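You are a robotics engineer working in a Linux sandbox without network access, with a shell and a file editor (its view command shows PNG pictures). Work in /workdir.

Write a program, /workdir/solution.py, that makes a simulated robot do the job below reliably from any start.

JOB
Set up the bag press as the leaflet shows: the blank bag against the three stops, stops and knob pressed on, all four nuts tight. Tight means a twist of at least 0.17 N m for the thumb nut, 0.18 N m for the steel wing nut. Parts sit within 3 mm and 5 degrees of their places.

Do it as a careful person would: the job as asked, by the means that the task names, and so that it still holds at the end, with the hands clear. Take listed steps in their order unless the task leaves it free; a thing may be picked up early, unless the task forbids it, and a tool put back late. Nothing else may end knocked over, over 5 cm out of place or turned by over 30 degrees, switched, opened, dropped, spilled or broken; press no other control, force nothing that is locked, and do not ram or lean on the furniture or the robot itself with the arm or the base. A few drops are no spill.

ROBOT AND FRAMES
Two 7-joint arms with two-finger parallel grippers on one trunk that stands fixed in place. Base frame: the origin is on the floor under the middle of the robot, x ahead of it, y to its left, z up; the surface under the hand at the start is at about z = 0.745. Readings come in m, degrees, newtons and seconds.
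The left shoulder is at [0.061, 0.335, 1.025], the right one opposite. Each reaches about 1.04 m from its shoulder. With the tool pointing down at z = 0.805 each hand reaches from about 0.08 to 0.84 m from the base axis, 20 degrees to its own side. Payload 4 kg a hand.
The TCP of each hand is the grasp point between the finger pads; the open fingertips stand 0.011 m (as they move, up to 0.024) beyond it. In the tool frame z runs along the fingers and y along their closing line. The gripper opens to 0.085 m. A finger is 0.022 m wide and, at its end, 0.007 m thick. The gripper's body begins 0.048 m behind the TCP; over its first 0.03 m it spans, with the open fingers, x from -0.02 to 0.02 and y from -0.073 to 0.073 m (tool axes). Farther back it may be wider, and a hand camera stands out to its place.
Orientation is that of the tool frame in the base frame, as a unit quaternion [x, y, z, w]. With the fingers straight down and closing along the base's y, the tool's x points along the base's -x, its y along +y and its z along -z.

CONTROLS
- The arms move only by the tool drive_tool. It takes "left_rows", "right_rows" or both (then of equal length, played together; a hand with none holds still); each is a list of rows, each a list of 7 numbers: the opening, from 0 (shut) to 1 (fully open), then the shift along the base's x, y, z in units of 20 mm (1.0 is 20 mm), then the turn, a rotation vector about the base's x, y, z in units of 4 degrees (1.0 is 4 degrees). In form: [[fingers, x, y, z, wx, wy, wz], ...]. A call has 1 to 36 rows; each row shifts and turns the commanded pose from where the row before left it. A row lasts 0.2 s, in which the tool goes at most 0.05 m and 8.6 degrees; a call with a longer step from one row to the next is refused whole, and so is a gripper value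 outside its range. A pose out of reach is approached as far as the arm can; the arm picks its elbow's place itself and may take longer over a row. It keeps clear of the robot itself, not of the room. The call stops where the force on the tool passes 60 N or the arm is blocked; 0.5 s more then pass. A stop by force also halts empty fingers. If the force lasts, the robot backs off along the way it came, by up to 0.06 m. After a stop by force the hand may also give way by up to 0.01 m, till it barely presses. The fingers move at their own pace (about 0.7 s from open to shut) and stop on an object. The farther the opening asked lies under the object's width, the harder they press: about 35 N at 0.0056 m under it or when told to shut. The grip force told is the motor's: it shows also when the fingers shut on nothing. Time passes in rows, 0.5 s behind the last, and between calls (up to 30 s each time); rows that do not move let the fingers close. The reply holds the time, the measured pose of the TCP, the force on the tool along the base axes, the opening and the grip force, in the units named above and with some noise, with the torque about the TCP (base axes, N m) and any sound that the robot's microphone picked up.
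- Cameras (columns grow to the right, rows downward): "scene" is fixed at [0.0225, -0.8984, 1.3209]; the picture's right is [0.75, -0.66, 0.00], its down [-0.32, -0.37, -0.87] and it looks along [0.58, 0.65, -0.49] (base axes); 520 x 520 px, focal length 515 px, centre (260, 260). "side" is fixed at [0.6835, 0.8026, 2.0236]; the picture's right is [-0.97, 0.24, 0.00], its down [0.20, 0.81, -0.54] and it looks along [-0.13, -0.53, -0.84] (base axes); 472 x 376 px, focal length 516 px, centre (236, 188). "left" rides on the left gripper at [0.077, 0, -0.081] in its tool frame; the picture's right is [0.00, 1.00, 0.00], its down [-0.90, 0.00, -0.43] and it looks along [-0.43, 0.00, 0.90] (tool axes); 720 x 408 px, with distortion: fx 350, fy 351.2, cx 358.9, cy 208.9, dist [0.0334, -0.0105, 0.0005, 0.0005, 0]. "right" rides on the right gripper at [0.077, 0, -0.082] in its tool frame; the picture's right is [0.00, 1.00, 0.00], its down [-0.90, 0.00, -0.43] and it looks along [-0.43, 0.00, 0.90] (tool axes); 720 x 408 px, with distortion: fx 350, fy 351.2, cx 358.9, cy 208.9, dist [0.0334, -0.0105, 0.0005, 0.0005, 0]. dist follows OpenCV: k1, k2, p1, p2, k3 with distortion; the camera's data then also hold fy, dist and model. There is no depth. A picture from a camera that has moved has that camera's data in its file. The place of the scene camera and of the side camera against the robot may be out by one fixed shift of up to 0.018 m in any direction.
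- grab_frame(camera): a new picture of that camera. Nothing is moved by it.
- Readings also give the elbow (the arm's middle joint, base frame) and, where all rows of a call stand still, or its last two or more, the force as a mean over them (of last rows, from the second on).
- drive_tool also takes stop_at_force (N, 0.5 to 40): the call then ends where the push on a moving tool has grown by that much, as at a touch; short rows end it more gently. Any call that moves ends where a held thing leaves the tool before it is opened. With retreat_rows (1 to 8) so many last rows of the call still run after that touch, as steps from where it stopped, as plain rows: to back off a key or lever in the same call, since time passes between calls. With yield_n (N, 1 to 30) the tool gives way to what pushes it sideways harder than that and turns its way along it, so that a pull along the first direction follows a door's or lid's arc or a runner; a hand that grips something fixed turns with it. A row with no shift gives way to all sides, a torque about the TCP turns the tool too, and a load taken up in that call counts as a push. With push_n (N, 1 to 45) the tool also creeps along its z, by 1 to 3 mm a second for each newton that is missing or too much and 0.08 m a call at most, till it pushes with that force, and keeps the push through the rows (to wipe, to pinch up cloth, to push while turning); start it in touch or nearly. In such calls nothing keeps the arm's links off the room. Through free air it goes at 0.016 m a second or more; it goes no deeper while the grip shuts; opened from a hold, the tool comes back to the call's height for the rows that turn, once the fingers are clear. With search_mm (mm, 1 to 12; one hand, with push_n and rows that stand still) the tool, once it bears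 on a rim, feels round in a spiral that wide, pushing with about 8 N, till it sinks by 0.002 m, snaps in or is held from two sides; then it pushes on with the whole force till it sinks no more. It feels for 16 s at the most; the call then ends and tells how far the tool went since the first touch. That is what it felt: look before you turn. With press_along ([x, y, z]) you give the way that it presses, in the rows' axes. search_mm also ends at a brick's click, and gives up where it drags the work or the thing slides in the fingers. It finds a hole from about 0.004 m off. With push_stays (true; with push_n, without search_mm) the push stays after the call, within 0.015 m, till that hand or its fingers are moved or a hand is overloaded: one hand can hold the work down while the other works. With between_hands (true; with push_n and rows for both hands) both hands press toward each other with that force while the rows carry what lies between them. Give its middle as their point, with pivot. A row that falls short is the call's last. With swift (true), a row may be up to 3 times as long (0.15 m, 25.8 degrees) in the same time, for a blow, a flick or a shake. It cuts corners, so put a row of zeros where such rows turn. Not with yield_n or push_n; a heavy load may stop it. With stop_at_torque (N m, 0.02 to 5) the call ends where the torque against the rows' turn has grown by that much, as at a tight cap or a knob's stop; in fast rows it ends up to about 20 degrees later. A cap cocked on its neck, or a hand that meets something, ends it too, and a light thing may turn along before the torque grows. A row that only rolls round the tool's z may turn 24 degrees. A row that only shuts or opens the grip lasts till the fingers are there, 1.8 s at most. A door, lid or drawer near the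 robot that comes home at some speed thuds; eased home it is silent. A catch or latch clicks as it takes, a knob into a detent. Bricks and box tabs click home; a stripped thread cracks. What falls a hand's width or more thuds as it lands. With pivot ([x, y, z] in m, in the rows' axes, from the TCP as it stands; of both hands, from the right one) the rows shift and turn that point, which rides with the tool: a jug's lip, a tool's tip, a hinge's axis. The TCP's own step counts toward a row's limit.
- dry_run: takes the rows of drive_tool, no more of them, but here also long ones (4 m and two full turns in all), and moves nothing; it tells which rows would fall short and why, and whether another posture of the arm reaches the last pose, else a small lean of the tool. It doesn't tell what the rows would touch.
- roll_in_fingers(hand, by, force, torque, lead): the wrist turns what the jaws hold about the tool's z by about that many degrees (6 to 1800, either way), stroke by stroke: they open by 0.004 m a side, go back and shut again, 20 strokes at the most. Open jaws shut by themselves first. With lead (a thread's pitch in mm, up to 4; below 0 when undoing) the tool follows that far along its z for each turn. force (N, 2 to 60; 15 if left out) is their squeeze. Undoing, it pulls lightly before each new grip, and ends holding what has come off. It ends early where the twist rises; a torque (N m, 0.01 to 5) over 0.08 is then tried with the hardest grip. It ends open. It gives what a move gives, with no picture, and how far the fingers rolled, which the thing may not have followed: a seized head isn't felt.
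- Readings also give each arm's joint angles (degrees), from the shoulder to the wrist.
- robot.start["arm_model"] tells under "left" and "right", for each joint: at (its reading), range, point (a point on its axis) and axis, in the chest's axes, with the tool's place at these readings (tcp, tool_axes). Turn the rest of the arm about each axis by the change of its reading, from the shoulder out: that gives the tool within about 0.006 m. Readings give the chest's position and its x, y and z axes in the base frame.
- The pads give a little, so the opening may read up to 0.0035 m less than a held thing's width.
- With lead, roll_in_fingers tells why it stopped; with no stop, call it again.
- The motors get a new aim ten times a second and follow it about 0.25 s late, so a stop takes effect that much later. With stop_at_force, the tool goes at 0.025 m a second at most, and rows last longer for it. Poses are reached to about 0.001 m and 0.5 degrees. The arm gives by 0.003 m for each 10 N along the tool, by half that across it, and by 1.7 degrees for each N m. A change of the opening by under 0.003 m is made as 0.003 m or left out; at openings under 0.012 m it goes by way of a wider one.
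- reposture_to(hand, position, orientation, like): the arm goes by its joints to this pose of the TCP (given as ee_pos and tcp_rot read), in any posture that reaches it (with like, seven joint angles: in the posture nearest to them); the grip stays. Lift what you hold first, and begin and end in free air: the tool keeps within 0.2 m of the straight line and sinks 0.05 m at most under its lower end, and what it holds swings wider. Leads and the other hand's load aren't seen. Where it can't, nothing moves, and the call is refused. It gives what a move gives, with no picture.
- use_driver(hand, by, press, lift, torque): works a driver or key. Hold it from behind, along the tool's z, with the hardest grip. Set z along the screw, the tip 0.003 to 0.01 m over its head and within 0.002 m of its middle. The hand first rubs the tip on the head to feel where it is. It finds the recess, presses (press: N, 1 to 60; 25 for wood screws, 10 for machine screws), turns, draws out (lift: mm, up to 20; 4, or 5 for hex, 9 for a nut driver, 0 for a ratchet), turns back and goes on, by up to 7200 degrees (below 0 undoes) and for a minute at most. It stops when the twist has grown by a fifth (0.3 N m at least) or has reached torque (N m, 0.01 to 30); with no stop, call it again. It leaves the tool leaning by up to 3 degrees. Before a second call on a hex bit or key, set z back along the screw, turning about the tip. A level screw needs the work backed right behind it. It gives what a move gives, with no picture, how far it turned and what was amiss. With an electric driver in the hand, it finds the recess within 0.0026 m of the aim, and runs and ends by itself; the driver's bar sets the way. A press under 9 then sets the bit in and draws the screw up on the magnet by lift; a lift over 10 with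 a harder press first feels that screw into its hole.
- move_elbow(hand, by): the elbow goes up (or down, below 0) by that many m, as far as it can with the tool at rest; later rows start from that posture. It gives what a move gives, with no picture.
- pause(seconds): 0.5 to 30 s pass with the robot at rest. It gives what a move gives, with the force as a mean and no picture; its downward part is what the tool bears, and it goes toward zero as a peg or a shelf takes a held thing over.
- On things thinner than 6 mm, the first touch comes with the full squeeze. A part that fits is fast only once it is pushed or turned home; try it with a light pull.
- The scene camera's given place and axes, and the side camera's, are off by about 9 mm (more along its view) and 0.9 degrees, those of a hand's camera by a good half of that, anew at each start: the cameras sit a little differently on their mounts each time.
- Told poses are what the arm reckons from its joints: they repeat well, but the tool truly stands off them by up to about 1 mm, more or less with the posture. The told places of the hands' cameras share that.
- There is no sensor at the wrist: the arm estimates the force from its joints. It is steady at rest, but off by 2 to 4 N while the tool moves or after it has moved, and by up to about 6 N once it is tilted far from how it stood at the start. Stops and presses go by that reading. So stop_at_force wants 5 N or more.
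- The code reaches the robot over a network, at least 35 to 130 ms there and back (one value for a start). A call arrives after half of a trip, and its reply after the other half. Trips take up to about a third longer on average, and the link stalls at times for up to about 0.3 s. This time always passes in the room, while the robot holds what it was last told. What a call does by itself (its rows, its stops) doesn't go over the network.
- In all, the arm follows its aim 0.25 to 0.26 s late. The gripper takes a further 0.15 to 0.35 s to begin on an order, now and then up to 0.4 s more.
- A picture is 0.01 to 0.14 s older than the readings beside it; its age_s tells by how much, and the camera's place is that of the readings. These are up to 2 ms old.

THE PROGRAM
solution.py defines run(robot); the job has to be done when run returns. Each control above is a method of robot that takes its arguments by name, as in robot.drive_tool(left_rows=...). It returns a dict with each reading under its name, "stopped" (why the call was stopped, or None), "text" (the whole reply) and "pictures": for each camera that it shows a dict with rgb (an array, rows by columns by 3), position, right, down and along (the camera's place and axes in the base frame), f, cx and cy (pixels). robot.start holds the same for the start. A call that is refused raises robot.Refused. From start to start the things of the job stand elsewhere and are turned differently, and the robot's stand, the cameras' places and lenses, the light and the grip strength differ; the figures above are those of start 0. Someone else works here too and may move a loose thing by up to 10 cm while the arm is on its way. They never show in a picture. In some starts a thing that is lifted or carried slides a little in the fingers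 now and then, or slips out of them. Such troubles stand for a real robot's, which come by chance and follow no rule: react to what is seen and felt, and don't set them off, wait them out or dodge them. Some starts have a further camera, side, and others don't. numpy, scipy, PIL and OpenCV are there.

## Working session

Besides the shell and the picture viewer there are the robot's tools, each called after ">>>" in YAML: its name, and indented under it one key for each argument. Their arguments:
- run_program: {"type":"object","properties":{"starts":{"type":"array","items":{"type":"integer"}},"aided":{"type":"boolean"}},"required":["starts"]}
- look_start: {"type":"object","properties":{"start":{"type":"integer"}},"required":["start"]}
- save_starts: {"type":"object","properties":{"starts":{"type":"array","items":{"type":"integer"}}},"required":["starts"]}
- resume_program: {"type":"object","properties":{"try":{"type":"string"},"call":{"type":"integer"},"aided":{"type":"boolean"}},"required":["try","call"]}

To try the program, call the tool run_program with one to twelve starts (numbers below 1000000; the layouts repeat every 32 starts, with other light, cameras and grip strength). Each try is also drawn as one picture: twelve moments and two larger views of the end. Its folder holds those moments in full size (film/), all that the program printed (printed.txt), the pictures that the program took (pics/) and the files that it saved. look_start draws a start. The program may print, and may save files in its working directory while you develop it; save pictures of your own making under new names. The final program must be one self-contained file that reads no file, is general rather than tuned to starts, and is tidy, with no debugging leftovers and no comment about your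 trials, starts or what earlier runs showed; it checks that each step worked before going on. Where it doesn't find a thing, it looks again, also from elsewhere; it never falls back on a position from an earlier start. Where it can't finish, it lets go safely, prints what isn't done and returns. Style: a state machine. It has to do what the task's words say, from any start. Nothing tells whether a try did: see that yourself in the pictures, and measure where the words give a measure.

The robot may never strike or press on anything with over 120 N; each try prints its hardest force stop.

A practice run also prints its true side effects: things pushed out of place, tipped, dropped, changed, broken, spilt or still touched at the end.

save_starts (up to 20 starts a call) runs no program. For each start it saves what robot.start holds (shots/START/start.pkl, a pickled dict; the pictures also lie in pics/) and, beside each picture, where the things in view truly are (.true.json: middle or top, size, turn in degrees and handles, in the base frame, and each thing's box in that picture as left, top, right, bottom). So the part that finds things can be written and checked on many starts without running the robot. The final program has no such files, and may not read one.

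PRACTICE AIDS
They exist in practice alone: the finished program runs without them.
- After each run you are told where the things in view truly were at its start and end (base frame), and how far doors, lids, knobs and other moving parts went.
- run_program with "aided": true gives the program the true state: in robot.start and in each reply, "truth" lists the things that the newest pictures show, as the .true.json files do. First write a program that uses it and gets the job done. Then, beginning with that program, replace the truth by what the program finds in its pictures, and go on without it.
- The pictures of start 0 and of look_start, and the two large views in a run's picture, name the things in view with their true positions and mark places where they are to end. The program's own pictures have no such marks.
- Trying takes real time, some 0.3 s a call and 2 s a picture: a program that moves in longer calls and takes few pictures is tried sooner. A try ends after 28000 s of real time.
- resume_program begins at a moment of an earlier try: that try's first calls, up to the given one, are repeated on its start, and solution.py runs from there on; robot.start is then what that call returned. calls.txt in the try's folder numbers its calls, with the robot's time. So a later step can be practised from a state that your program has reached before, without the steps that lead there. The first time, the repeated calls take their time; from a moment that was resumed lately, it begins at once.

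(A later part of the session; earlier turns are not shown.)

```bash
cd /workdir && sed -n 1,300p src/h_job.py
```

```text
# ---------------------------------------------------------------- the job

# Places to look at (mm, plate's frame), each with the yaw of the hand.
SURVEY = {"left": [(-330, -60, -90), (-330, 90, 0), (-330, -70, 0), (-330, 230, 90), (-350, 270, 0), (-330, -40, 90),
                   (-110, 30, 45), (-60, 230, 150)],
          "right": [(360, -80, -90), (380, 200, -90), (380, 210, 0), (380, 30, 0), (380, -120, 0), (360, -50, 90),
                    (20, 0, -45), (150, 230, -150)]}
BAG_EDGE = -59.2 * MM
THREAD_PITCH = 1 * MM
PATIENCE = 7


class Trouble(Exception):
    """Something did not go as planned."""


class Step:
    """One part to be fitted: its place on its base, and how far above that place it first meets the base (mm).

    A part that has to be pressed or screwed home stays perched above its place till then.
    """

    def __init__(self, kind, base, spot, entry, perch=0.0, yaw=0.0):
        self.kind, self.base, self.spot = kind, base, placed(*np.multiply(spot, MM), yaw)
        self.entry, self.perch = entry * MM, perch * MM
        self.troubles = self.stagings = self.searches = 0


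def leaflet_steps():
    return ([Step(STOP, PLATE, (*xy, 0), 9, 3) for xy in STOP_PINS]
            + [Step(REST, PLATE, (*xy, 0), 14) for xy in REST_PLACES]
            + [Step(BLOCK, PLATE, (*xy, 0), 40) for xy in HINGE_STUDS]
            + [Step(BAR, PLATE, (0, 98.5, 0), 21)]
            + [Step(KEEPER, PLATE, (*xy, 21), 19) for xy in HINGE_STUDS]
            + [Step(THUMB_NUT, PLATE, (*xy, 30), 10, 6.5) for xy in HINGE_STUDS]
            + [Step(BAG, PLATE, (19, -1.7, 0), 18), Step(SCREEN, BAR, (0, -97.1, 3), 19)]
            + [Step(JAW, BAR, (*xy, 23), 21) for xy in BAR_STUDS]
            + [Step(WING_NUT, BAR, (*xy, 31.3), 12.7, 9, 90) for xy in BAR_STUDS]
            + [Step(KNOB, SCREEN, (0, -85, 20), 9, 3), Step(SQUEEGEE, PLATE, (0, SLOT_Y, 0), 18)])


class Job:
    """The state machine.  A state is a method that returns the next state, or raises Trouble."""

    def __init__(self, robot):
        self.robot, self.world, self.steps = robot, World(), leaflet_steps()
        self.arms = [Arm(robot, side) for side in ("left", "right")]
        self.arm = self.thing = self.transfer = self.target = self.lost_at = None
        self.holding = False

    def run(self, state):
        while state:
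            try:
                state = state()
            except (Trouble, self.robot.Refused) as trouble:
                print(f"{self.step.kind.name}: {trouble}")
                self.step.troubles += 1
                state = None if state == self.give_up else self.recover if self.step.troubles < PATIENCE else self.give_up

    @property
    def step(self):
        return self.steps[0]

    @property
    def goal(self):
        return self.world.one(self.step.base).pose @ self.step.spot

    def favouring(self, arm, by):
        return {other: by * (other is not arm) for other in self.arms}

    def nearest_arm(self, place):
        return min(self.arms, key=lambda arm: np.linalg.norm(arm.shoulder - place))

    # ------------------------------------------------------------ moving and looking

    def use(self, arm):
        """Makes this the working arm, with the other one out of its way."""
        if self.arm not in (None, arm):
            self.park()
        self.arm = arm

    def park(self):
        self.go(Pose(self.arm.shoulder + 0.29 * X + 0.21 * self.arm.outward + 0.03 * Z, DOWN))

    def go(self, pose, opening=None):
        """Takes the hand, and what it holds, through free air to the pose."""
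        arm, load = self.arm, self.thing if self.holding else None
        if opening is not None:
            arm.asked_opening = opening
        for attempt in range(3):
            way = route(self.world, arm, pose, load)
            if way and arm.move(*way):
                arm.raise_elbow()
                return
            log("go failed", bool(way), arm.reply["stopped"], pose.p - arm.pose.p)  #DEV
            self.check_hold()
            arm.raise_elbow()
            if attempt or not way:
                retreat = Pose(arm.shoulder + (0.36, 0, 0.09), tool_rotation(arm.yaw))
                arm.move(*route(self.world, arm, retreat, load) or [arm.aim.raised(0.05)])
                arm.unwind()
        raise Trouble("the arm found no way")

    def check_hold(self):
        if self.holding and self.arm.opening < self.transfer.width - 5 * MM:
            self.holding = False
            raise Trouble("it slipped out of the fingers")

    def look_at(self, place, span, yaw=None, *but):
        """Two views of the place, from a little apart."""
        arm, pose = self.arm, viewpoint(self.world, self.arm, place, span, yaw, *but)
        if not pose:
            raise Trouble("there is no view of it")
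        self.go(pose, FULL_OPENING)
        views = [arm.look()]
        others = [pose.shifted(side * 0.05 * pose.R[:, 1]) for side in (1, -1)]
        other = min(others, key=lambda it: arm.strain(it.p, it.R) - 99 * self.world.clearance(hand_boxes(FULL_OPENING), it))
        self.go(other if arm.strain(other.p, other.R) < np.inf else pose.raised(0.03))
        return views + [arm.look()]

    def tour(self, arm, spots, span):
        """Pictures of these spots; those that the arm cannot get to see are left out."""
        pictures = []
        for x, y, yaw in spots:
            target = self.world.plate.pose((x * MM, y * MM, 0.06 if abs(yaw) == 150 else -PLATE_THICKNESS))
            pose = viewpoint(self.world, arm, target, span, yaw)
            if pose:
                self.use(arm)
                self.go(pose, FULL_OPENING)
                pictures.append(arm.picture())
        return pictures

    def sight_base(self, views):
        """Where these views put the step's place; that cancels the errors of the arm and its camera."""
        base = self.world.one(self.step.base)
        views = self.world.dress(views, base, *self.world.all(PINS))
        pose = fit(views, base.shape, base.pose, (1.5, 1.5, 0.02, 0.01, 0.01, 0.1), (4, 3, 2))
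        pins = pins_near(base.kind, *self.step.spot.p[:2])
        if pins:
            fitted = fit(views, pins, pose, (1, 1, 0.02, 0.01, 0.01, 0.01), (4, 3, 2, 2))
            log("base", ((pose @ self.step.spot).p - self.goal.p) / MM, "pins", ((fitted @ self.step.spot).p - self.goal.p) / MM, edge_support(views, pins, fitted))  #DEV
            show("pins", views[0], (pins, fitted))  #DEV
            if edge_score(views, pins, fitted) > 0.35:
                pose = fitted
        return pose @ self.step.spot

    # ------------------------------------------------------------ states: finding things

    def find_plate(self):
        """Looks from where the hands start, from their easy postures, and then from ever higher up."""
        views = [arm.view(self.robot.start["pictures"][arm.side]) for arm in self.arms]
        for rise in (0, 0.06, 0.12):
            for arm in self.arms:
                arm.move(arm.aim.shifted(rise * (Z - arm.outward))) if rise else arm.unwind()
                views.append(arm.look())
            for view in views:
                view.grey = colour_cast(view.smooth[view.open_area > 0][::50])
            self.world.spot_plate(views)
            if self.world.plate:
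                return self.survey
        return self.give_up

    def survey(self):
        """Tours the bench with both cameras, calibrates them on those pictures, and finds all the things."""
        world, views = self.world, []
        for arm in self.arms:
            pictures = self.tour(arm, SURVEY[arm.side], 0.28)
            if not calibrate(arm, pictures):
                raise Trouble(f"the {arm.side} camera does not make out its fingers")
            bench = world.plate.pose(np.random.default_rng(0).uniform((0.26, -0.18, -0.018), (0.46, 0.37, -0.018), (300, 3)) * (-arm.outward[1], 1, 1))
            own = [arm.view(picture) for picture in pictures]
            arm.grey = colour_cast(np.vstack([view.sample(view.project(bench)[None])[0][view.sees(bench)] for view in own]))
            views += [arm.view(picture) for picture in pictures]
        world.spot_fixtures(views)
        world.spot_loose_things(views, LOOSE_KINDS)
        log_world(world)  #DEV
        return self.choose

    def choose(self):
        """Picks the part for the leaflet's next step."""
        world = self.world
        world.hunches = [hunch for hunch in world.hunches if any(map(world.missing, hunch[1]))]
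        if not self.steps:
            return self.finish
        if world.hunches:
            return self.follow_hunch
        if not world.loose(self.step.kind):
            return self.search
        self.thing = min(world.loose(self.step.kind), key=lambda thing: (
            not self.at_place(thing), thing.troubles, thing is not self.thing, thing.pose.tilt + 50 * np.linalg.norm(thing.place - self.goal.p)))
        return self.inspect

    def at_place(self, thing):
        """Whether the thing sits at the step's place, or perches over it."""
        apart = thing.place - self.goal(thing.shape.centre)
        if thing.kind is BAG:
            return thing.pose.tilt < 20 and np.linalg.norm(apart) < 0.06
        turned = min(np.linalg.norm(rotation_vector((thing.pose @ same).R @ self.goal.R.T)) for same in thing.kind.same)
        return (np.linalg.norm(apart[:2]) < 3.5 * MM and -3 * MM < apart[2] < self.step.perch + 3 * MM
                and (thing.pose.tilt < 9 if self.step.perch else turned < 5))

    def follow_hunch(self):
        """Takes a close look at the likeliest of the patches that were unclear from afar."""
        self.world.hunches.sort(key=lambda hunch: hunch[0])
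        _, kinds, place = self.world.hunches.pop()
        if viewpoint(self.world, self.nearest_arm(place), place, 0.17):
            self.use(self.nearest_arm(place))
            seen = self.world.spot_at(self.look_at(place, 0.17), kinds, place)
            log("hunch", place, seen and (seen.kind.name, seen.rating))  #DEV
        return self.choose

    def search(self):
        """Looks for the missing part: round where it was last, else over the whole bench, from new sides each time."""
        step, views = self.step, []
        if self.lost_at is not None:
            x, y, _ = self.world.plate.pose.inv(self.lost_at) / MM
            tours = {self.nearest_arm(self.lost_at): [(x, y - 50, 0), (x, y + 50, 0), (x - 50, y, 90), (x + 50, y, -90)]}
            self.lost_at = None
        elif step.searches < 3:
            step.searches += 1
            tours = {arm: [(x * -arm.outward[1], y, (-45, 45, 110)[step.searches - 1] * arm.outward[1])
                           for x, y in ((100, -160), (300, -130), (470, -130), (470, 60), (300, 60), (470, 260), (300, 260), (100, 60))]
                     for arm in self.arms}
        else:
            return self.give_up
        for arm, spots in tours.items():
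            views += [arm.view(picture) for picture in self.tour(arm, spots, 0.26)]
        self.world.spot_loose_things(views, [step.kind])
        self.world.spot_loose_things(views, [step.kind] * (not self.world.loose(step.kind)), True)
        log_world(self.world)  #DEV
        return self.choose

    def next_transfer(self, arms):
        step, goal = self.step, self.goal
        if step.kind is BAG:
            goal = goal @ Pose((4 * MM, BAG_EDGE + 8 * MM, 59 * MM), turn(X, 90))
        return (plan_transfer(self.world, arms, self.thing, goal, step.entry, 3 * (1 + step.stagings))
                or plan_rough_transfer(self.world, arms, self.thing))

    def inspect(self):
        """Takes a close look at the part, with the hand that is to pick it up."""
        thing, yaw = self.thing, None
        transfer = None if self.at_place(thing) else self.next_transfer(self.favouring(self.arm, 0.3))
        if transfer and thing.kind in SMALL_KINDS:
            yaw = yaw_and_lean((transfer.start @ transfer.take).R)[0]
        self.use(transfer.arm if transfer else self.nearest_arm(thing.place))
        views = self.look_at(thing.place, 0.15 + thing.shape.radius, yaw, thing)
        seen = self.world.spot_again(views, thing)
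        log("inspect", thing.kind.name, seen and (seen.kind.name, (seen.place - thing.place) / MM, seen.pose.p, seen.pose.yaw, seen.pose.tilt, seen.rating))  #DEV
        show("inspect", views[0], ((seen or thing).shape, (seen or thing).pose))  #DEV
        if not seen or seen.kind is not thing.kind:
            self.lost_at = thing.place
            raise Trouble("it is not where it was seen")
        self.thing, seen.troubles = seen, thing.troubles
        if self.at_place(seen):
            return self.fasten
        return self.inspect if np.linalg.norm(seen.place - thing.place) > 0.03 else self.plan

    def plan(self):
        self.transfer = self.next_transfer(self.favouring(self.arm, 2))
        if not self.transfer:
            raise Trouble("no hand can take it to its place")
        log_transfer(self.transfer)  #DEV
        self.use(self.transfer.arm)
        return self.grasp

    # ------------------------------------------------------------ states: moving a part

    def grasp(self):
        """Makes sure from just above that the part is still there, takes it and lifts it."""
        arm, thing, transfer = self.arm, self.thing, self.transfer
        tool = transfer.start @ transfer.take
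        back = way_out(tool)
        self.go(tool.shifted(0.035 * back), transfer.first_opening)
        views = self.world.dress([arm.look()], thing)
        seen = fit(views, thing.shape, transfer.start, (2, 2, 0.02, 0.02, 0.02, 1), (6, 4, 3, 2))
        log("pregrasp", (seen(thing.shape.centre) - thing.place) / MM, rotation_vector(seen.R @ transfer.start.R.T), edge_support(views, thing.shape, seen), edge_score(views, thing.shape, seen))  #DEV
        show("pregrasp", views[0], (thing.shape, seen))  #DEV
        if thing.kind is not BAG:
            if edge_score(views, thing.shape, seen) < 0.35:
                raise Trouble("it has been moved")
            tool = seen @ transfer.take
        if not (arm.move(tool.shifted(0.03 * back)) and arm.move(tool, pace=0.005, stop_at_force=12)):
            raise Trouble("the fingers met something on their way down")
        arm.set_opening(0 if transfer.rough else max(0, transfer.width - 8 * MM))
        log("gripped", arm.opening, transfer.width, (arm.pose.inv @ tool).p / MM)  #DEV
        if transfer.rough:
            transfer.width = max(arm.opening, 8 * MM)
        if abs(arm.opening - transfer.width + MM) > 3.5 * MM:
            raise Trouble("the fingers did not shut on it")
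        thing.in_hand = Pose((arm.pose.inv @ tool).p * (1, 0, 1)) @ transfer.hold.inv
        self.holding = True
        arm.move(arm.aim.raised(0.045), pace=0.012)
        self.check_hold()
        return self.carry

    def sight_held(self, view):
        """Finds how the part sits in the fingers: as it was taken, unless the picture clearly shows that it slid."""
```

```bash
cd /workdir && sed -n 300,600p src/h_job.py; cat exp/devwrap.py build.py tmp/ed.py
```

```text
        """Finds how the part sits in the fingers: as it was taken, unless the picture clearly shows that it slid."""
        thing = self.thing
        expected, axes = view.hand @ thing.in_hand, view.hand.R
        pose = fit([view], thing.shape, expected, (1, 0.05, 0.02, 0.02, 0.1, 0.02), (5, 3, 2, 2), axes)
        starts = [expected.turned(turn(axes[:, 1], angle), view.hand.p).shifted(-drop * Z) for angle in (-8, 0, 8) for drop in (0, 4 * MM)]
        slid = max((fit([view], thing.shape, start, (5, 0.05, 5, 0.05, 10, 0.05), (10, 6, 4, 3, 2, 2), axes) for start in starts),
                   key=lambda it: edge_score([view], thing.shape, it))
        scores = [edge_score([view], thing.shape, it) for it in (pose, slid)]
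        log("held", *[(axes.T @ (it(thing.shape.centre) - expected(thing.shape.centre)) / MM, axes.T @ rotation_vector(it.R @ expected.R.T)) for it in (pose, slid)], scores)  #DEV
        thing.in_hand = view.hand.inv @ (slid if scores[1] > scores[0] + 0.15 else pose)
        show("held", view, (thing.shape, view.hand @ thing.in_hand))  #DEV
        if max(scores) < 0.25:
            raise Trouble("it has twisted in the fingers")

    def carry(self):
        """Brings the part near its target, and looks at both."""
        arm, thing, transfer, step = self.arm, self.thing, self.transfer, self.step
        self.target = transfer.goal
        above = (self.target @ thing.in_hand.inv).raised(0.018 + step.entry * transfer.final)
        if thing.kind is BAG:
            self.go(above)
            return self.lay_bag
        base = self.world.one(step.base)
        landmarks = base.pose((pins_near(base.kind, *step.spot.p[:2]) or base.shape).points)
        self.go(hover_pose(self.world, arm, thing, above, landmarks) if transfer.final else above)
        view = arm.look()
        if not transfer.rough:
            self.sight_held(view)
        if not transfer.final:
            step.stagings += 1
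            return self.set_down
        thing.pose = view.hand @ thing.in_hand
        self.target = self.sight_base([view]) @ self.goal.inv @ self.target
        return self.seat

    def set_down(self):
        """Lowers the part onto the mat, for a new grip or for the other hand."""
        tool = self.target @ self.thing.in_hand.inv
        self.go(tool.raised(0.015))
        self.arm.move(tool.raised(-0.5 * MM), pace=0.004, stop_at_force=10)
        log("set down", (self.arm.pose.p - tool.p) / MM, self.arm.reply["stopped"])  #DEV
        self.release()
        return self.choose

    def seat(self):
        """Lowers the part onto its pins or into its place, feeling for them."""
        arm, step, tool = self.arm, self.step, self.target @ self.thing.in_hand.inv
        self.go(tool.raised(step.entry + 0.015))
        arm.move(tool.raised(step.entry + 2 * MM), pace=0.005)
        for _ in range(3):
            self.check_hold()
            arm.feel_down(12)
            log("seat", (arm.pose.p - tool.p) / MM, rotation_vector(arm.pose.R @ tool.R.T), arm.reply["stopped"])  #DEV
            if arm.pose.p[2] - tool.p[2] < step.perch + 1.5 * MM:
                self.release()
                return self.fasten
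        raise Trouble("it does not go down")

    def release(self):
        arm = self.arm
        self.thing.pose, self.holding = arm.pose @ self.thing.in_hand, False
        arm.set_opening(self.transfer.last_opening)
        arm.move(arm.aim.shifted(0.04 * way_out(arm.aim)), pace=0.015)

    def lay_bag(self):
        """Stands the bag just behind the front stops, and lowers it onto its back with the far finger."""
        arm, bag = self.arm, self.thing
        tool, foot = self.target @ bag.in_hand.inv, self.target((0, -57.5 * MM, 0))
        across = self.goal.R[:, 0]
        leaning = tool.turned(turn(across, -10), foot)
        arm.move(tool, leaning, pace=0.006, swing=3)
        snap("bag0", arm)  #DEV
        self.holding = False
        arm.set_opening(0.022)
        snap("bag1", arm)  #DEV
        top = self.target((0, 57.5 * MM, 0))
        tips = leaning((0, 0, fingertip(0.022) - 0.014))
        along = (tips - top) @ across * across
        arc = [Pose(foot + turn(across, -angle) @ (top - foot) + along - 0.011 * self.goal.R[:, 1] - (fingertip(0.022) - 0.014) * tool.R[:, 2], tool.R)
               for angle in range(20, 61, 5)]
        arm.move(*arc, pace=0.008, swing=3)
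        snap("bag2", arm)  #DEV
        arm.move(arm.aim.shifted(0.02 * self.goal.R[:, 1]), arm.aim.shifted(0.025 * self.goal.R[:, 1] + 0.04 * Z), pace=0.006)
        bag.pose = self.goal.shifted(4 * MM * across)
        return self.align_bag

    # ------------------------------------------------------------ states: making a part fast

    def fasten(self):
        return {STOP: self.press, KNOB: self.press, THUMB_NUT: self.screw_thumb_nut, WING_NUT: self.screw_wing_nut,
                BAG: self.align_bag}.get(self.step.kind, self.check)

    def press(self):
        """Presses the part home with the shut fingertips; the arm's own give sets the force."""
        thing = self.thing
        top = np.r_[thing.pose.p[:2], self.goal(thing.shape.corners)[:, 2].max()]
        stance = fingertip_stance(self.world, self.favouring(self.arm, 1), top, thing)
        if not stance:
            raise Trouble("no hand can press it")
        arm, pose = stance
        self.use(arm)
        self.go(pose.raised(0.015), 0)
        arm.move(pose.raised(-0.006), pace=0.002, stop_at_force=7)
        log("touch", (arm.pose.p - pose.p) / MM, arm.force, arm.reply["stopped"])  #DEV
        for _ in range(2):
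            arm.move(Pose(np.r_[pose.p[:2], arm.pose.p[2] - 0.015], pose.R), pace=0.003)
            log("pressed", (arm.pose.p - pose.p) / MM, arm.force, arm.reply["stopped"], arm.reply["text"][-150:])  #DEV
        arm.move(pose.raised(0.004))
        arm.move(pose.raised(-0.006), pace=0.002, stop_at_force=7)
        log("touch", (arm.pose.p - pose.p) / MM, arm.force, arm.reply["stopped"])  #DEV
        left = arm.pose.p[2] - pose.p[2]
        arm.move(pose.raised(0.03))
        if abs(left) > 2 * MM:
            raise Trouble("it is not home")
        thing.pose = Pose(np.r_[thing.pose.p[:2], self.goal.p[2]], self.goal.R)
        return self.check

    def begin_strokes(self, height, opening, carried):
        """Strokes round the nut as it will sit in the end, and how far above that it is now."""
        nut = self.thing
        rise = np.clip(nut.pose.p[2] - self.goal.p[2], 0, self.step.perch)
        nut.pose = placed(*nut.pose.p[:2], self.goal.p[2], nut.pose.yaw)
        strokes = plan_strokes(self.world, self.favouring(self.arm, 1), nut, height, opening, carried)
        if not strokes:
            raise Trouble("no hand can turn it")
        log("strokes", strokes.arm.side, strokes.lean, strokes.first, strokes.last, rise / MM)  #DEV
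        self.use(strokes.arm)
        return strokes, rise

    def twist(self, strokes, yaw, rise, steps):
        """Turns on in small steps from this yaw; the torques met."""
        torques = []
        for step in range(steps):
            self.arm.move(strokes.at(yaw - 3 * (step + 1), rise))
            torques.append(self.arm.torque[2])
        return np.array(torques)

    def screw_thumb_nut(self):
        """Turns the nut with the hardest grip, stroke by stroke, till the fingers slip on it."""
        strokes, rise = self.begin_strokes(6.5 * MM, 0.034, True)
        arm, first, last = self.arm, strokes.first, strokes.last + 18
        self.go(strokes.at(first, rise + 0.03), 0.034)
        if not arm.move(strokes.at(first, rise), pace=0.005, stop_at_force=12):
            raise Trouble("the fingers met something on their way down")
        while rise > -5 * THREAD_PITCH:
            arm.set_opening(0.015)
            if abs(arm.opening - 0.023) > 3 * MM:
                raise Trouble("the fingers did not shut on it")
            strokes.sweep(first, last, max(rise, 0))
            torques = self.twist(strokes, last, max(rise, 0), 6 if rise < 2 * THREAD_PITCH else 1)
            log("stroke", rise / MM, (arm.pose.p - arm.aim.p) / MM, arm.force, torques)  #DEV
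            arm.set_opening(0.034)
            if len(torques) > 1 and torques.mean() > 0.16:
                arm.move(arm.aim.raised(0.04), pace=0.015)
                return self.check
            rise -= (first - last) / 360 * THREAD_PITCH
            strokes.sweep(last - 3 * len(torques), first, max(rise, 0))
        raise Trouble("it does not get tight")

    def screw_wing_nut(self):
        """Drives the wings round between the nearly shut fingers, half a turn a time, till the twist rises."""
        strokes, rise = self.begin_strokes(10 * MM, 0.047, False)
        arm, wings, last = self.arm, self.thing.pose.yaw, strokes.last + 15

        def entry():
            return strokes.first - (strokes.first - wings) % 180

        yaw = entry()
        self.go(strokes.at(yaw, rise + 0.035), 0.03)
        if not arm.move(strokes.at(yaw, rise), pace=0.005, stop_at_force=12):
            raise Trouble("the fingers met something on their way down")
        while rise > -5 * THREAD_PITCH:
            arm.set_opening(0.02)
            if arm.opening > 0.026:
                raise Trouble("the wings lie across the fingers")
            through = strokes.sweep(yaw, last, max(rise, 0), stop_at_torque=0.4)
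            log("stroke", rise / MM, yaw, arm.yaw, (arm.pose.p - arm.aim.p) / MM, arm.force, arm.torque, arm.reply["stopped"])  #DEV
            rise -= max(yaw - arm.yaw - 35, 0) / 360 * THREAD_PITCH
            wings, yaw = arm.yaw + 35, arm.yaw
            if not through:
                torques = self.twist(strokes, yaw, max(rise, 0), 3)
                log("twist", torques, arm.opening)  #DEV
                if torques.max() > 0.3:
                    arm.move(strokes.at(wings - 10, max(rise, 0)))
                    arm.move(arm.aim.raised(0.04), pace=0.015)
                    self.thing.pose = placed(*self.thing.pose.p, wings)
                    return self.check
            arm.set_opening(0.047)
            strokes.sweep(arm.yaw, entry(), max(rise, 0))
            yaw = entry()
        raise Trouble("it does not get tight")

    def align_bag(self):
        """Slides the bag against the three stops under a fingertip."""
        bag = self.thing
        for _ in range(6):
            views = self.look_at(self.goal.p, 0.3, 0, bag)
            goal = self.sight_base(views)
            starts = [bag.pose.shifted(shift) for shift in lathe([(0, 0), (0.01, 0)], sides=4)[3:]]
            seen = best(self.world.without(bag).sight(views, BAG, start, (8, 8, 0.05, 0.02, 0.02, 4)) for start in starts)
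            bag.pose, off = seen.pose, goal.inv @ seen.pose
            log("bag", off.p / MM, off.yaw, seen.rating)  #DEV
            show("bag", views[0], (bag.shape, bag.pose))  #DEV
            if seen.rating < DOUBTFUL:
                raise Trouble("it does not lie flat on the plate")
            if np.linalg.norm(off.p[:2]) < 1.2 * MM and abs(off.yaw) < 0.5:
                return self.next_step
            reach = (goal.p - bag.pose.p) * (1, 1, 0)
            reach += MM * unit(reach)
            stance = fingertip_stance(self.world, self.favouring(self.arm, 1), bag.pose((0, -0.02, MM)), bag, reach=reach)
            if not stance:
                raise Trouble("no hand can slide it")
            arm, pose = stance
            self.use(arm)
            self.go(pose.raised(0.015), 0)
            arm.move(pose.raised(-0.005), pace=0.002, stop_at_force=6)
            log("touch", (arm.pose.p - pose.p) / MM, arm.force)  #DEV
            arm.move(arm.aim.raised(-2 * MM))
            arm.move(arm.aim.shifted(reach), pace=0.002)
            log("dragged", reach / MM, arm.force)  #DEV
            arm.move(arm.aim.raised(0.03))
            bag.pose = goal
        raise Trouble("it does not come to lie against the stops")

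    # ------------------------------------------------------------ states: checking, recovering, ending

    def check(self):
        """Looks whether the part sits at its place."""
        thing = self.thing
        views = self.look_at(thing.place, 0.15 + thing.shape.radius, None, thing)
        goal, views = self.sight_base(views), self.world.dress(views, thing)
        seen = sighting(views, thing.kind, fit(views, thing.shape, thing.pose, (3, 3, 3, 2, 2, 8)))
        apart = seen.place - goal(thing.shape.centre)
        log("check", apart / MM, rotation_vector(seen.pose.R @ goal.R.T), seen.rating, edge_score(views, thing.shape, seen.pose))  #DEV
        show("check", views[0], (thing.shape, seen.pose))  #DEV
        if seen.rating < DOUBTFUL or np.linalg.norm(apart[:2]) > 3 * MM or abs(apart[2]) > 4 * MM:
            raise Trouble("it does not sit at its place")
        thing.pose = Pose(np.r_[seen.pose.p[:2], self.goal.p[2]], turn(Z, seen.pose.yaw) if thing.kind in (BAR, SCREEN, WING_NUT) else self.goal.R)
        return self.next_step

    def next_step(self):
        self.thing.seated = True
        self.steps.pop(0)
        return self.choose

    def recover(self):
        """Frees the hand, setting down what it holds, so that the step can begin anew."""
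        arm, thing = self.arm, self.thing
        if not self.world.all(PINS):
            return self.survey if self.world.plate else self.find_plate
        if thing:
            thing.troubles += 1
        arm.take_pose_as_aim()
        if self.holding:
            arm.move(arm.aim.raised(0.05), pace=0.015)
            self.check_hold()
            self.target = plan_putting_aside(self.world, arm, thing)
            if self.target:
                return self.set_down
            return self.give_up
        if self.world.clearance(hand_boxes(arm.opening), arm.pose) < 0.01:
            arm.set_opening(min(arm.opening + 2 * PLAY, FULL_OPENING))
            arm.move(arm.aim.raised(0.04), pace=0.015)
        return self.choose

    def give_up(self):
        """Lets go of what is held where it touches down, and tells what is not done."""
        print("Not done:", ", ".join(step.kind.name for step in self.steps))
        if self.holding:
            self.arm.move(self.arm.aim.raised(MAT_LEVEL - self.arm.aim.p[2]), pace=0.005, stop_at_force=8)
            self.release()
        if self.arm:
            self.park()

    def finish(self):
        self.park()
        print("The bag press is set up.")


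def run(robot):
    job = Job(robot)
    job.run(job.find_plate)
import pickle,os,sys,json,time,io,traceback
_log=open('log.txt','w'); _S={'n':0,'t':0.0,'pic':0}
def _f(x):
    if isinstance(x,np.ndarray): return '['+' '.join(_f(float(v)) for v in x.ravel())+']'
    if isinstance(x,(float,np.floating)): return f'{x:.1f}' if abs(x)>=2 else f'{x:.3f}'.rstrip('0').rstrip('.') or '0'
    if isinstance(x,(tuple,list)): return '('+' '.join(_f(v) for v in x)+')'
    return str(x).replace('\n',' / ').replace('; the commanded pose is now the measured one','').replace('it sank and bears again, or is held from two sides','sank')
def log(*a): _log.write('   '+' '.join(_f(x) for x in a)+'\n'); _log.flush()
def log_world(w):
    for t in w.things: log('  ',t.kind.name,w.plate.pose.inv(t.place)/MM,t.pose.yaw,t.pose.tilt,t.rating)
    log('plate',w.plate.pose.p,w.plate.pose.yaw,'hunches',[(r,k[0].tone,w.plate.pose.inv(p)[:2]/MM) for r,k,p in w.hunches])
def log_transfer(t):
    a,b=t.start@t.take,t.goal@t.hold
    log('transfer',t.arm.side,'final' if t.final else 'ROUGH' if t.rough else 'STAGE',t.cost,'w',t.width/MM,'pick',a.p,*yaw_and_lean(a.R),'put',b.p,*yaw_and_lean(b.R))
def show(tag,view,*pairs):
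    uv=view.project(pairs[0][1](pairs[0][0].corners)); lo=np.maximum(uv.min(0)-40,0).astype(int); hi=np.minimum(uv.max(0)+40,view.size).astype(int)
    if (hi<=lo+2).any(): lo,hi=np.zeros(2,int),view.size
    s=400/max(hi-lo); im=cv2.resize(np.ascontiguousarray(view.rgb[lo[1]:hi[1],lo[0]:hi[0],::-1]),None,fx=s,fy=s,interpolation=cv2.INTER_CUBIC)
    for sh,po in pairs:
        for p in shown_edges(view,sh,po)[2]: cv2.circle(im,tuple(np.round(((p-lo+0.5)*s-0.5)*8).astype(int)),8,(255,0,255),-1,cv2.LINE_AA,3)
    _S['pic']+=1; cv2.imwrite(f"v{_S['pic']:03d}_{tag}.jpg",im); log('pic',_S['pic'])if 0 else None
def snap(tag,arm):
    for cam in ('scene',arm.side):
        _S['pic']+=1; cv2.imwrite(f"v{_S['pic']:03d}_{tag}_{cam}.jpg",arm.robot.grab_frame(camera=cam)['pictures'][cam]['rgb'][:,:,::-1])
class _Counting:
    def __init__(s,r): s._r=r; s.start=r.start; s.Refused=r.Refused
    def __getattr__(s,name):
        def call(**kw):
            try: reply=getattr(s._r,name)(**kw)
            except s.Refused as e: log('REFUSED',name,str(e)[:300]); raise
            _S['n']+=1; _S['t']=reply.get('t',_S['t']); text=reply.get('text') or ''
            if name in('move_elbow','reposture_to'): log(name,kw.get('by'))
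            if 'heard' in text: log('HEARD',text[text.index('heard'):].split('\n')[0])
            if reply.get('stopped') and not ({'stop_at_force','push_n','stop_at_torque'}&set(kw) and 'limit' not in reply['stopped'] and 'left' not in reply['stopped'][30:]): log('STOPPED',reply['stopped'][:250])
            return reply
        return call
_KINDS={k.name:k for k in list(globals().values()) if isinstance(k,Kind)}
_CLS={c.__name__:c for c in (Pose,Thing,World,Arm,Step,Transfer)}
def _pack(o,memo):
    if isinstance(o,Kind): return ('@kind',o.name)
    if isinstance(o,(Shape,_Counting)): return None
    if type(o).__name__ in _CLS:
        if id(o) not in memo: memo[id(o)]={'@cls':type(o).__name__}; memo[id(o)].update({k:_pack(v,memo) for k,v in vars(o).items() if k!='reply'})
        return memo[id(o)]
    if isinstance(o,(list,tuple)): return type(o)(_pack(v,memo) for v in o)
    return o
def _unpack(o,memo):
    if isinstance(o,tuple) and o and isinstance(o[0],str) and o[0]=='@kind': return _KINDS[o[1]]
    if isinstance(o,dict) and '@cls' in o:
        if id(o) not in memo:
            x=memo[id(o)]=object.__new__(_CLS[o['@cls']]); vars(x).update({k:_unpack(v,memo) for k,v in o.items() if k!='@cls'})
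            if isinstance(x,Thing): x.shape=x.kind.shape
        return memo[id(o)]
    if isinstance(o,(list,tuple)): return type(o)(_unpack(v,memo) for v in o)
    return o
def _wrap(name,f):
    def state(self):
        if name in('choose','fasten','carry','seat','check','align_bag'):
            memo={}; pickle.dump((name,{k:_pack(v,memo) for k,v in vars(self).items()}),open(f"ck_{_S['n']:04d}.pkl",'wb'))
        _log.write(f"{name} {self.steps[0].kind.name if self.steps else ''} #{_S['n']} t{_S['t']:.0f} v{_S['pic']+1} {self.arm.side if self.arm else ''}\n"); _log.flush()
        if name=='choose' and len(self.steps)<=CONF.get('until',-1): return None
        try: return f(self)
        except Trouble as e:
            log('TROUBLE',e); _S['troubles']=_S.get('troubles',0)+1
            if _S['troubles']>=CONF.get('troubles',99): return None
            raise
    return state
for _n in 'find_plate survey choose follow_hunch search inspect plan grasp carry set_down seat lay_bag fasten press screw_thumb_nut screw_wing_nut align_bag check recover give_up finish'.split():
    setattr(Job,_n,_wrap(_n,getattr(Job,_n)))
CONF=json.load(open('/workdir/tmp/conf.json')); HOOK=None
def run(robot):
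    r=_Counting(robot); t0=time.time()
    if robot.start['t']>1:
        found=[]
        for ck in CONF['resume']:
            name,d=pickle.load(open(ck,'rb'))
            found.append((sum(np.linalg.norm(a['pose']['p']-np.array(robot.start[a['side']+'_ee_pos'])) for a in d['arms']) if 'left_ee_pos' in robot.start else 0,ck,name,d))
        _,ck,name,d=min(found,key=lambda f:f[0]); memo={}
        job=object.__new__(Job); vars(job).update({k:_unpack(v,memo) for k,v in d.items()}); job.robot=r; _S['n']=int(ck[-8:-4]); log('resumed',ck)
        for a in job.arms: a.robot=r; a.reply=robot.start
        if 'left_ee_pos' not in robot.start:
            rep=r.pause(seconds=.5)
            for a in job.arms: a.read(rep)
        fresh=leaflet_steps(); fresh=fresh[len(fresh)-len(job.steps):]
        job.steps=fresh if not CONF.get('keep_steps') else job.steps
        first=getattr(job,CONF.get('state') or name)
    else: job=Job(r); first=job.find_plate
    try:
        if HOOK: first=HOOK(job) or first
        if first!='end': job.run(first)
    except Exception: log(traceback.format_exc()); raise
    finally: print('left',len(job.steps),'t',round(_S['t']),'real',round(time.time()-t0),'calls',_S['n'])
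"""build.py            -> lib.py and final solution.py (no #DEV lines)
   build.py dev [extra.py] -> solution.py with logging and checkpoints"""
import glob,sys
s=''.join(open(f).read() for f in sorted(glob.glob('/workdir/src/*.py')))
clean=''.join(l for l in s.splitlines(True) if not l.rstrip().endswith('#DEV'))
open('/workdir/lib.py','w').write(clean)
if len(sys.argv)>1:
    s+='\n\n'+open('/workdir/exp/devwrap.py').read()
    for f in sys.argv[2:]: s+='\n\n'+open(f).read()
    open('/workdir/solution.py','w').write(s)
else: open('/workdir/solution.py','w').write(clean)
def sub(f,a,b,n=1):
    f='/workdir/src/'+f; s=open(f).read(); assert s.count(a)==n,(f,a,s.count(a)); open(f,'w').write(s.replace(a,b))
def between(f,a,b,new):
    f='/workdir/src/'+f; s=open(f).read(); assert s.count(a)==1,(f,a,s.count(a)); i=s.index(a); j=s.index(b,i+1) if b else len(s); open(f,'w').write(s[:i]+new+s[j:])
```

```bash
cd /workdir && ls runs/019_start74 | head -80; ls runs/019_start74/pics | wc -l; cat runs/019_start74/log.txt | cut -c1-260 | head -150
```

```text
calls.txt
ck_0037.pkl
ck_0047.pkl
ck_0049.pkl
ck_0060.pkl
ck_0070.pkl
ck_0072.pkl
ck_0077.pkl
ck_0084.pkl
ck_0088.pkl
ck_0098.pkl
ck_0100.pkl
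ck_0105.pkl
ck_0112.pkl
ck_0116.pkl
ck_0126.pkl
ck_0128.pkl
ck_0133.pkl
ck_0140.pkl
ck_0144.pkl
ck_0154.pkl
ck_0156.pkl
ck_0161.pkl
ck_0165.pkl
ck_0175.pkl
ck_0177.pkl
ck_0182.pkl
ck_0186.pkl
ck_0196.pkl
ck_0198.pkl
ck_0203.pkl
ck_0207.pkl
ck_0220.pkl
ck_0222.pkl
ck_0227.pkl
ck_0231.pkl
ck_0242.pkl
ck_0244.pkl
ck_0249.pkl
ck_0261.pkl
ck_0265.pkl
ck_0269.pkl
ck_0273.pkl
film
film.png
log.txt
pics
printed.txt
solution.py
v001_inspect.jpg
v002_pregrasp.jpg
v003_held.jpg
v004_pins.jpg
v005_inspect.jpg
v006_pregrasp.jpg
v007_held.jpg
v008_pins.jpg
v009_pins.jpg
v010_check.jpg
v011_inspect.jpg
v012_pregrasp.jpg
v013_held.jpg
v014_pins.jpg
v015_pins.jpg
v016_check.jpg
v017_inspect.jpg
v018_pregrasp.jpg
v019_held.jpg
v020_pins.jpg
v021_pins.jpg
v022_check.jpg
v023_inspect.jpg
v024_pregrasp.jpg
v025_held.jpg
v026_pins.jpg
v027_pins.jpg
v028_check.jpg
v029_inspect.jpg
v030_pregrasp.jpg
v031_held.jpg
164
find_plate stop #0 t0 v1 
   reposture_to None
   reposture_to None
survey stop #4 t16 v1 
      plate's pins [-6.5 18.1 20.0] -90.1 0 0
      leaflet's easel [41.3 281.4 117.7] -89.7 0.75 0
      bag's stand [-318.3 160.7 -7.5] -90.1 0 0
      bag [-318.1 157.5 42.1] -90.1 93.1 0.935
      screen [-356.6 -85.7 -4.6] -10.2 0.171 0.832
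      squeegee [464.1 119.9 14.3] 57.4 1.147 0.895
      holder [311.1 151.7 -9.0] 89.9 0.374 1.201
      hinge bar [-203.7 -6.2 3.8] -176.1 0.53 1.104
      knob [432.1 -119.8 -3.9] 5.9 0.992 1.111
      jaw [353.6 -15.7 -12.2] -90.3 12.9 1.22
      thumb nut [222.4 -88.6 -10.8] 2.6 0.713 1.231
      jaw [415.2 -15.5 -12.5] -89.9 13.3 1.215
      hinge block [329.3 232.8 -7.6] 23.2 0.159 1.245
      hinge block [321.3 79.7 -7.5] -135.2 0.623 1.217
      stop [196.4 -166.6 -10.2] -2.3 0.27 1.111
      keeper [362.8 -170.3 -12.4] 94.8 2.0 1.236
      thumb nut [271.5 -57.4 -8.5] 4.4 0.061 1.209
      stop [305.0 -158.8 -9.1] 2.7 0.114 1.046
      rest [291.6 16.8 -6.5] -14.4 0.258 1.111
      stop [348.6 -118.0 -9.0] 0.33 0.182 0.978
      keeper [176.1 131.9 -14.6] 95.1 0.513 1.276
      rest [279.3 -111.9 -5.8] 158.7 0.994 1.026
      wing nut [339.9 -78.0 -5.1] 89.8 0.468 1.078
      wing nut [458.5 -0.338 -10.6] 10.7 90.0 0.91
   plate [0.545 0.022 0.772] -90.1 hunches ((0 white [-536.3 -202.9]) (0.343 white [172.9 93.5]))
choose stop #37 t75 v1 right
inspect stop #37 t75 v1 right
   inspect stop (stop [0.045 -0.264 1.077] [0.378 -0.175 0.754] 5.0 0 1.182)
plan stop #41 t110 v2 right
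   transfer right final 0.257 w 17.8 pick [0.378 -0.175 0.783] -55.0 [-0 -0 0] put [0.547 0.157 0.801] 29.9 [0 -0 0]
grasp stop #41 t110 v2 right
   pregrasp [0.311 0.334 -0] [0 0 -0.004] (55.0 77.9) 0.68
   gripped 0.018 0.018 [-1.208 -0.74 -0.644]
carry stop #47 t118 v3 right
   held ([0.914 0.001 0] [-0 0.001 -0]) ([-1.51 -0.003 3.5] [0.001 6.9 -0]) (0.372 0.686)
   base [-0.206 -0.636 0.001] pins [-0.731 -1.633 0.001] (49.0 62.2)
seat stop #49 t122 v5 right
   go failed False None [0.047 0.027 0.001]
   reposture_to None
   go failed False None [0.129 0.493 -0.287]
   reposture_to None
   go failed False None [0.13 0.493 -0.288]
   reposture_to None
   TROUBLE the arm found no way
recover stop #55 t132 v5 right
set_down stop #56 t134 v5 right
   set down [-0.305 -0.505 -0.475] None
choose stop #60 t143 v5 right
inspect stop #60 t143 v5 right
   inspect stop (stop [-0.561 0.497 -0.02] [0.385 -0.283 0.754] 4.7 0 1.035)
plan stop #64 t147 v6 right
   transfer right final 0.376 w 17.8 pick [0.385 -0.283 0.783] -70.3 [-0 -0 0] put [0.547 0.157 0.801] 29.9 [0 -0 0]
grasp stop #64 t147 v6 right
   pregrasp [0.204 0.222 -0] [0 0 0.025] (54.3 77.9) 0.671
   gripped 0.018 0.018 [-0.341 0.458 -0.047]
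carry stop #70 t155 v7 right
   held ([1.014 -0.001 0] [-0 0 -0]) ([0.189 -0.006 1.809] [0 -2.6 0]) (0.359 0.648)
   base [-0.431 -0.675 0.001] pins [-0.848 -1.675 0.001] (48.5 62.2)
seat stop #72 t160 v9 right
   seat [0.59 -0.719 -0.296] [1.641 -1.585 -0.635] stopped in row 2 (right hand): sank
fasten stop #77 t174 v9 right
press stop #77 t174 v9 right
   touch [0.507 0.301 1.771] [-0.8 0.1 2.7] stopped in row 11 (right hand): the force on the tool changed by as much as was asked; the commanded pose now lies on the row's line, as far along as the tool got
   pressed [0.507 0.501 1.271] [-4.5 -2.9 19.5] None  tool's z of: [170.0, -210.0] / chest position: [-0.0003, -0.0001, 1.0248] / chest axes: [[1.0, 0.0, 0.0004], [0.0, 1.0, 0.0002], [-0.0004, -0.0002, 1.0]]
   HEARD heard: snap
   pressed [0.307 0.701 0.371] [-8.7 -9.7 37.3] None : [170.0, -210.0] / chest position: [-0.0008, -0.0005, 1.0248] / chest axes: [[1.0, 0.0, 0.0009], [0.0, 1.0, 0.0004], [-0.0009, -0.0004, 1.0]] / heard: snap
   touch [0.607 0.501 0.671] [1.2 -2.2 3.1] stopped in row 4 (right hand): the force on the tool changed by as much as was asked; the commanded pose now lies on the row's line, as far along as the tool got
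check stop #84 t186 v9 right
   base [0.876 -1.586 -0.002] pins [0.876 -1.586 -0.002] (0 0)
   check [-1.716 0.072 -1.844] [0.549 0.066 2.5] 1.118 0.77
choose stop #88 t189 v11 right
inspect stop #88 t189 v11 right
   inspect stop (stop [-0.506 -0.373 -0.144] [0.426 -0.327 0.754] 6.6 0 1.068)
plan stop #92 t194 v12 right
   transfer right final 0.237 w 17.8 pick [0.426 -0.327 0.783] -8.4 [-0 0 0] put [0.477 0.144 0.801] 29.9 [0 -0 0]
grasp stop #92 t194 v12 right
   pregrasp [0.104 0.395 -0] [-0 0 0.011] (50.1 77.9) 0.619
   gripped 0.018 0.018 [0.739 0.911 -1.254]
carry stop #98 t203 v13 right
   held ([0.12 -0.001 -0] [-0 -0 0]) ([0.767 -0.008 2.1] [0 -1.132 0]) (0.176 0.703)
   base [0.174 -0.886 -0] pins [-0.585 -1.646 -0] (51.9 62.2)
seat stop #100 t207 v15 right
   seat [0.676 0.4 -0.645] [-0.08 0.042 0.438] stopped in row 2 (right hand): sank
fasten stop #105 t217 v15 right
press stop #105 t217 v15 right
   touch [0.367 -0.337 1.771] [-0.3 0.8 1.3] stopped in row 9 (right hand): the force on the tool changed by as much as was asked; the commanded pose now lies on the row's line, as far along as the tool got
   HEARD heard: snap
   pressed [0.267 0.163 0.771] [-5.7 -6.4 20.8] None  of: [180.0, -220.0] / chest position: [-0.0005, -0.0, 1.0247] / chest axes: [[1.0, 0.0, 0.0004], [0.0, 1.0, 0.0002], [-0.0004, -0.0002, 1.0]] / heard: snap
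   pressed [0.267 0.463 0.471] [-11.1 -13.0 41.3] None  tool's z of: [180.0, -220.0] / chest position: [-0.0009, -0.0007, 1.0247] / chest axes: [[1.0, 0.0, 0.0009], [0.0, 1.0, 0.0005], [-0.0009, -0.0005, 1.0]]
   touch [-0.233 0.363 0.871] [-3.3 -2.1 4.8] stopped in row 4 (right hand): the force on the tool changed by as much as was asked; the commanded pose now lies on the row's line, as far along as the tool got
check stop #112 t227 v15 right
   base [0.561 -0.811 -0.005] pins [0.561 -0.811 -0.005] (0 0)
   check [-1.217 -0.759 -1.346] [0.293 0.111 -0.365] 1.136 0.783
choose stop #116 t230 v17 right
inspect stop #116 t230 v17 right
   inspect stop (stop [0.365 -0.577 0.489] [0.519 0.08 0.772] 1.121 0 1.253)
plan stop #120 t235 v18 right
   transfer right final 0.237 w 17.8 pick [0.519 0.08 0.801] -43.9 [0 -0 0] put [0.477 -0.1 0.801] 29.9 [0 -0 0]
grasp stop #120 t235 v18 right
   pregrasp [-0.042 0.374 -0] [0 -0 -0.011] (60.0 77.9) 0.741
   gripped 0.018 0.018 [-0.157 -1.059 -1.642]
carry stop #126 t245 v19 right
   held ([1.312 -0.001 0] [-0 0 -0]) ([-1.3 -0.004 3.8] [0.001 6.7 -0]) (0.392 0.671)
   base [0.316 -0.829 -0.001] pins [-0.115 -1.327 -0.001] (34.1 62.2)
seat stop #128 t248 v21 right
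   seat [-0.88 -1.92 -2.9] [0.672 0.335 0.438] None
fasten stop #133 t271 v21 right
press stop #133 t271 v21 right
   touch [0.305 0.598 1.871] [-0.4 0.8 -0.1] stopped in row 11 (right hand): the force on the tool changed by as much as was asked; the commanded pose now lies on the row's line, as far along as the tool got
   HEARD heard: snap
   pressed [0.105 0.298 0.271] [-5.2 -2.5 27.2] None 's z of: [230.0, -230.0] / chest position: [-0.0005, -0.0001, 1.0248] / chest axes: [[1.0, 0.0, 0.0005], [0.0, 1.0, 0.0], [-0.0005, 0.0, 1.0]] / heard: snap
   pressed [0.105 0.398 0.071] [-13.6 -6.9 55.0] None out the tool's z of: [230.0, -230.0] / chest position: [-0.0011, -0.0002, 1.0248] / chest axes: [[1.0, 0.0, 0.0012], [0.0, 1.0, 0.0], [-0.0012, 0.0, 1.0]]
   touch [1.505 -0.202 0.471] [-1.9 -0.6 4.8] stopped in row 4 (right hand): the force on the tool changed by as much as was asked; the commanded pose now lies on the row's line, as far along as the tool got
check stop #140 t282 v21 right
   base [0.887 -1.273 -0.004] pins [0.887 -1.273 -0.004] (0 0)
   check [-0.921 -0.154 -1.188] [0.15 0.188 0.245] 1.136 0.8
choose rest #144 t285 v23 right
inspect rest #144 t285 v23 right
   inspect rest (rest [-0.206 1.335 -1.173] [0.436 -0.248 0.754] 159.4 0 1.133)
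plan rest #148 t291 v24 right
   transfer right final 0.17 w 32.0 pick [0.436 -0.248 0.782] -110.6 [0 -0 0] put [0.442 0.105 0.8] -0.074 [0 -0 0]
grasp rest #148 t291 v24 right
   pregrasp [0.16 -0.039 -0.001] [-0 0 -0.074] (144.5 212.1) 0.672
   gripped 0.032 0.032 [0.182 -0.844 -0.204]
carry rest #154 t300 v25 right
   held ([0.592 -0.005 0.001] [0 -0.009 -0]) ([0.019 -0.012 1.02] [0.001 -0.458 -0]) (0.578 0.643)
   base [0.044 -0.328 -0.003] pins [-0.51 -1.161 -0.003] (77.0 132.4)
seat rest #156 t305 v27 right
   seat [1.766 -0.594 0.202] [0.344 0.124 0.102] stopped in row 2 (right hand): sank
fasten rest #161 t318 v27 right
check rest #161 t318 v27 right
   base [0.301 -0.576 -0] pins [0.301 -0.576 -0] (0 0)
   check [-0.181 -0.79 -0.401] [-0.165 0.001 0.129] 1.199 0.75
choose rest #165 t321 v29 right
inspect rest #165 t321 v29 right
   inspect rest (rest [0.029 0.061 -0.524] [0.56 -0.278 0.754] -14.0 0 1.134)
plan rest #169 t325 v30 right
   transfer right final 0.194 w 32.0 pick [0.56 -0.278 0.782] 76.0 [-0 0 0] put [0.441 -0.061 0.8] -0.074 [0 -0 0]
grasp rest #169 t325 v30 right
   pregrasp [0.155 -0.062 -0.001] [0 0 0.015] (157.9 212.1) 0.734
   gripped 0.032 0.032 [-0.51 -0.51 -0.603]
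carry rest #175 t334 v31 right
   held ([0.521 -0.007 0.001] [-0 -0.001 0]) ([0.063 -0.013 0.68] [0 0.601 0.001]) (0.632 0.669)
   base [0.352 -0.487 -0.002] pins [0.014 -1.281 -0.002] (103.7 133.8)
seat rest #177 t337 v33 right
   seat [1.69 -0.07 -0.202] [0.344 0.574 1.068] None
```

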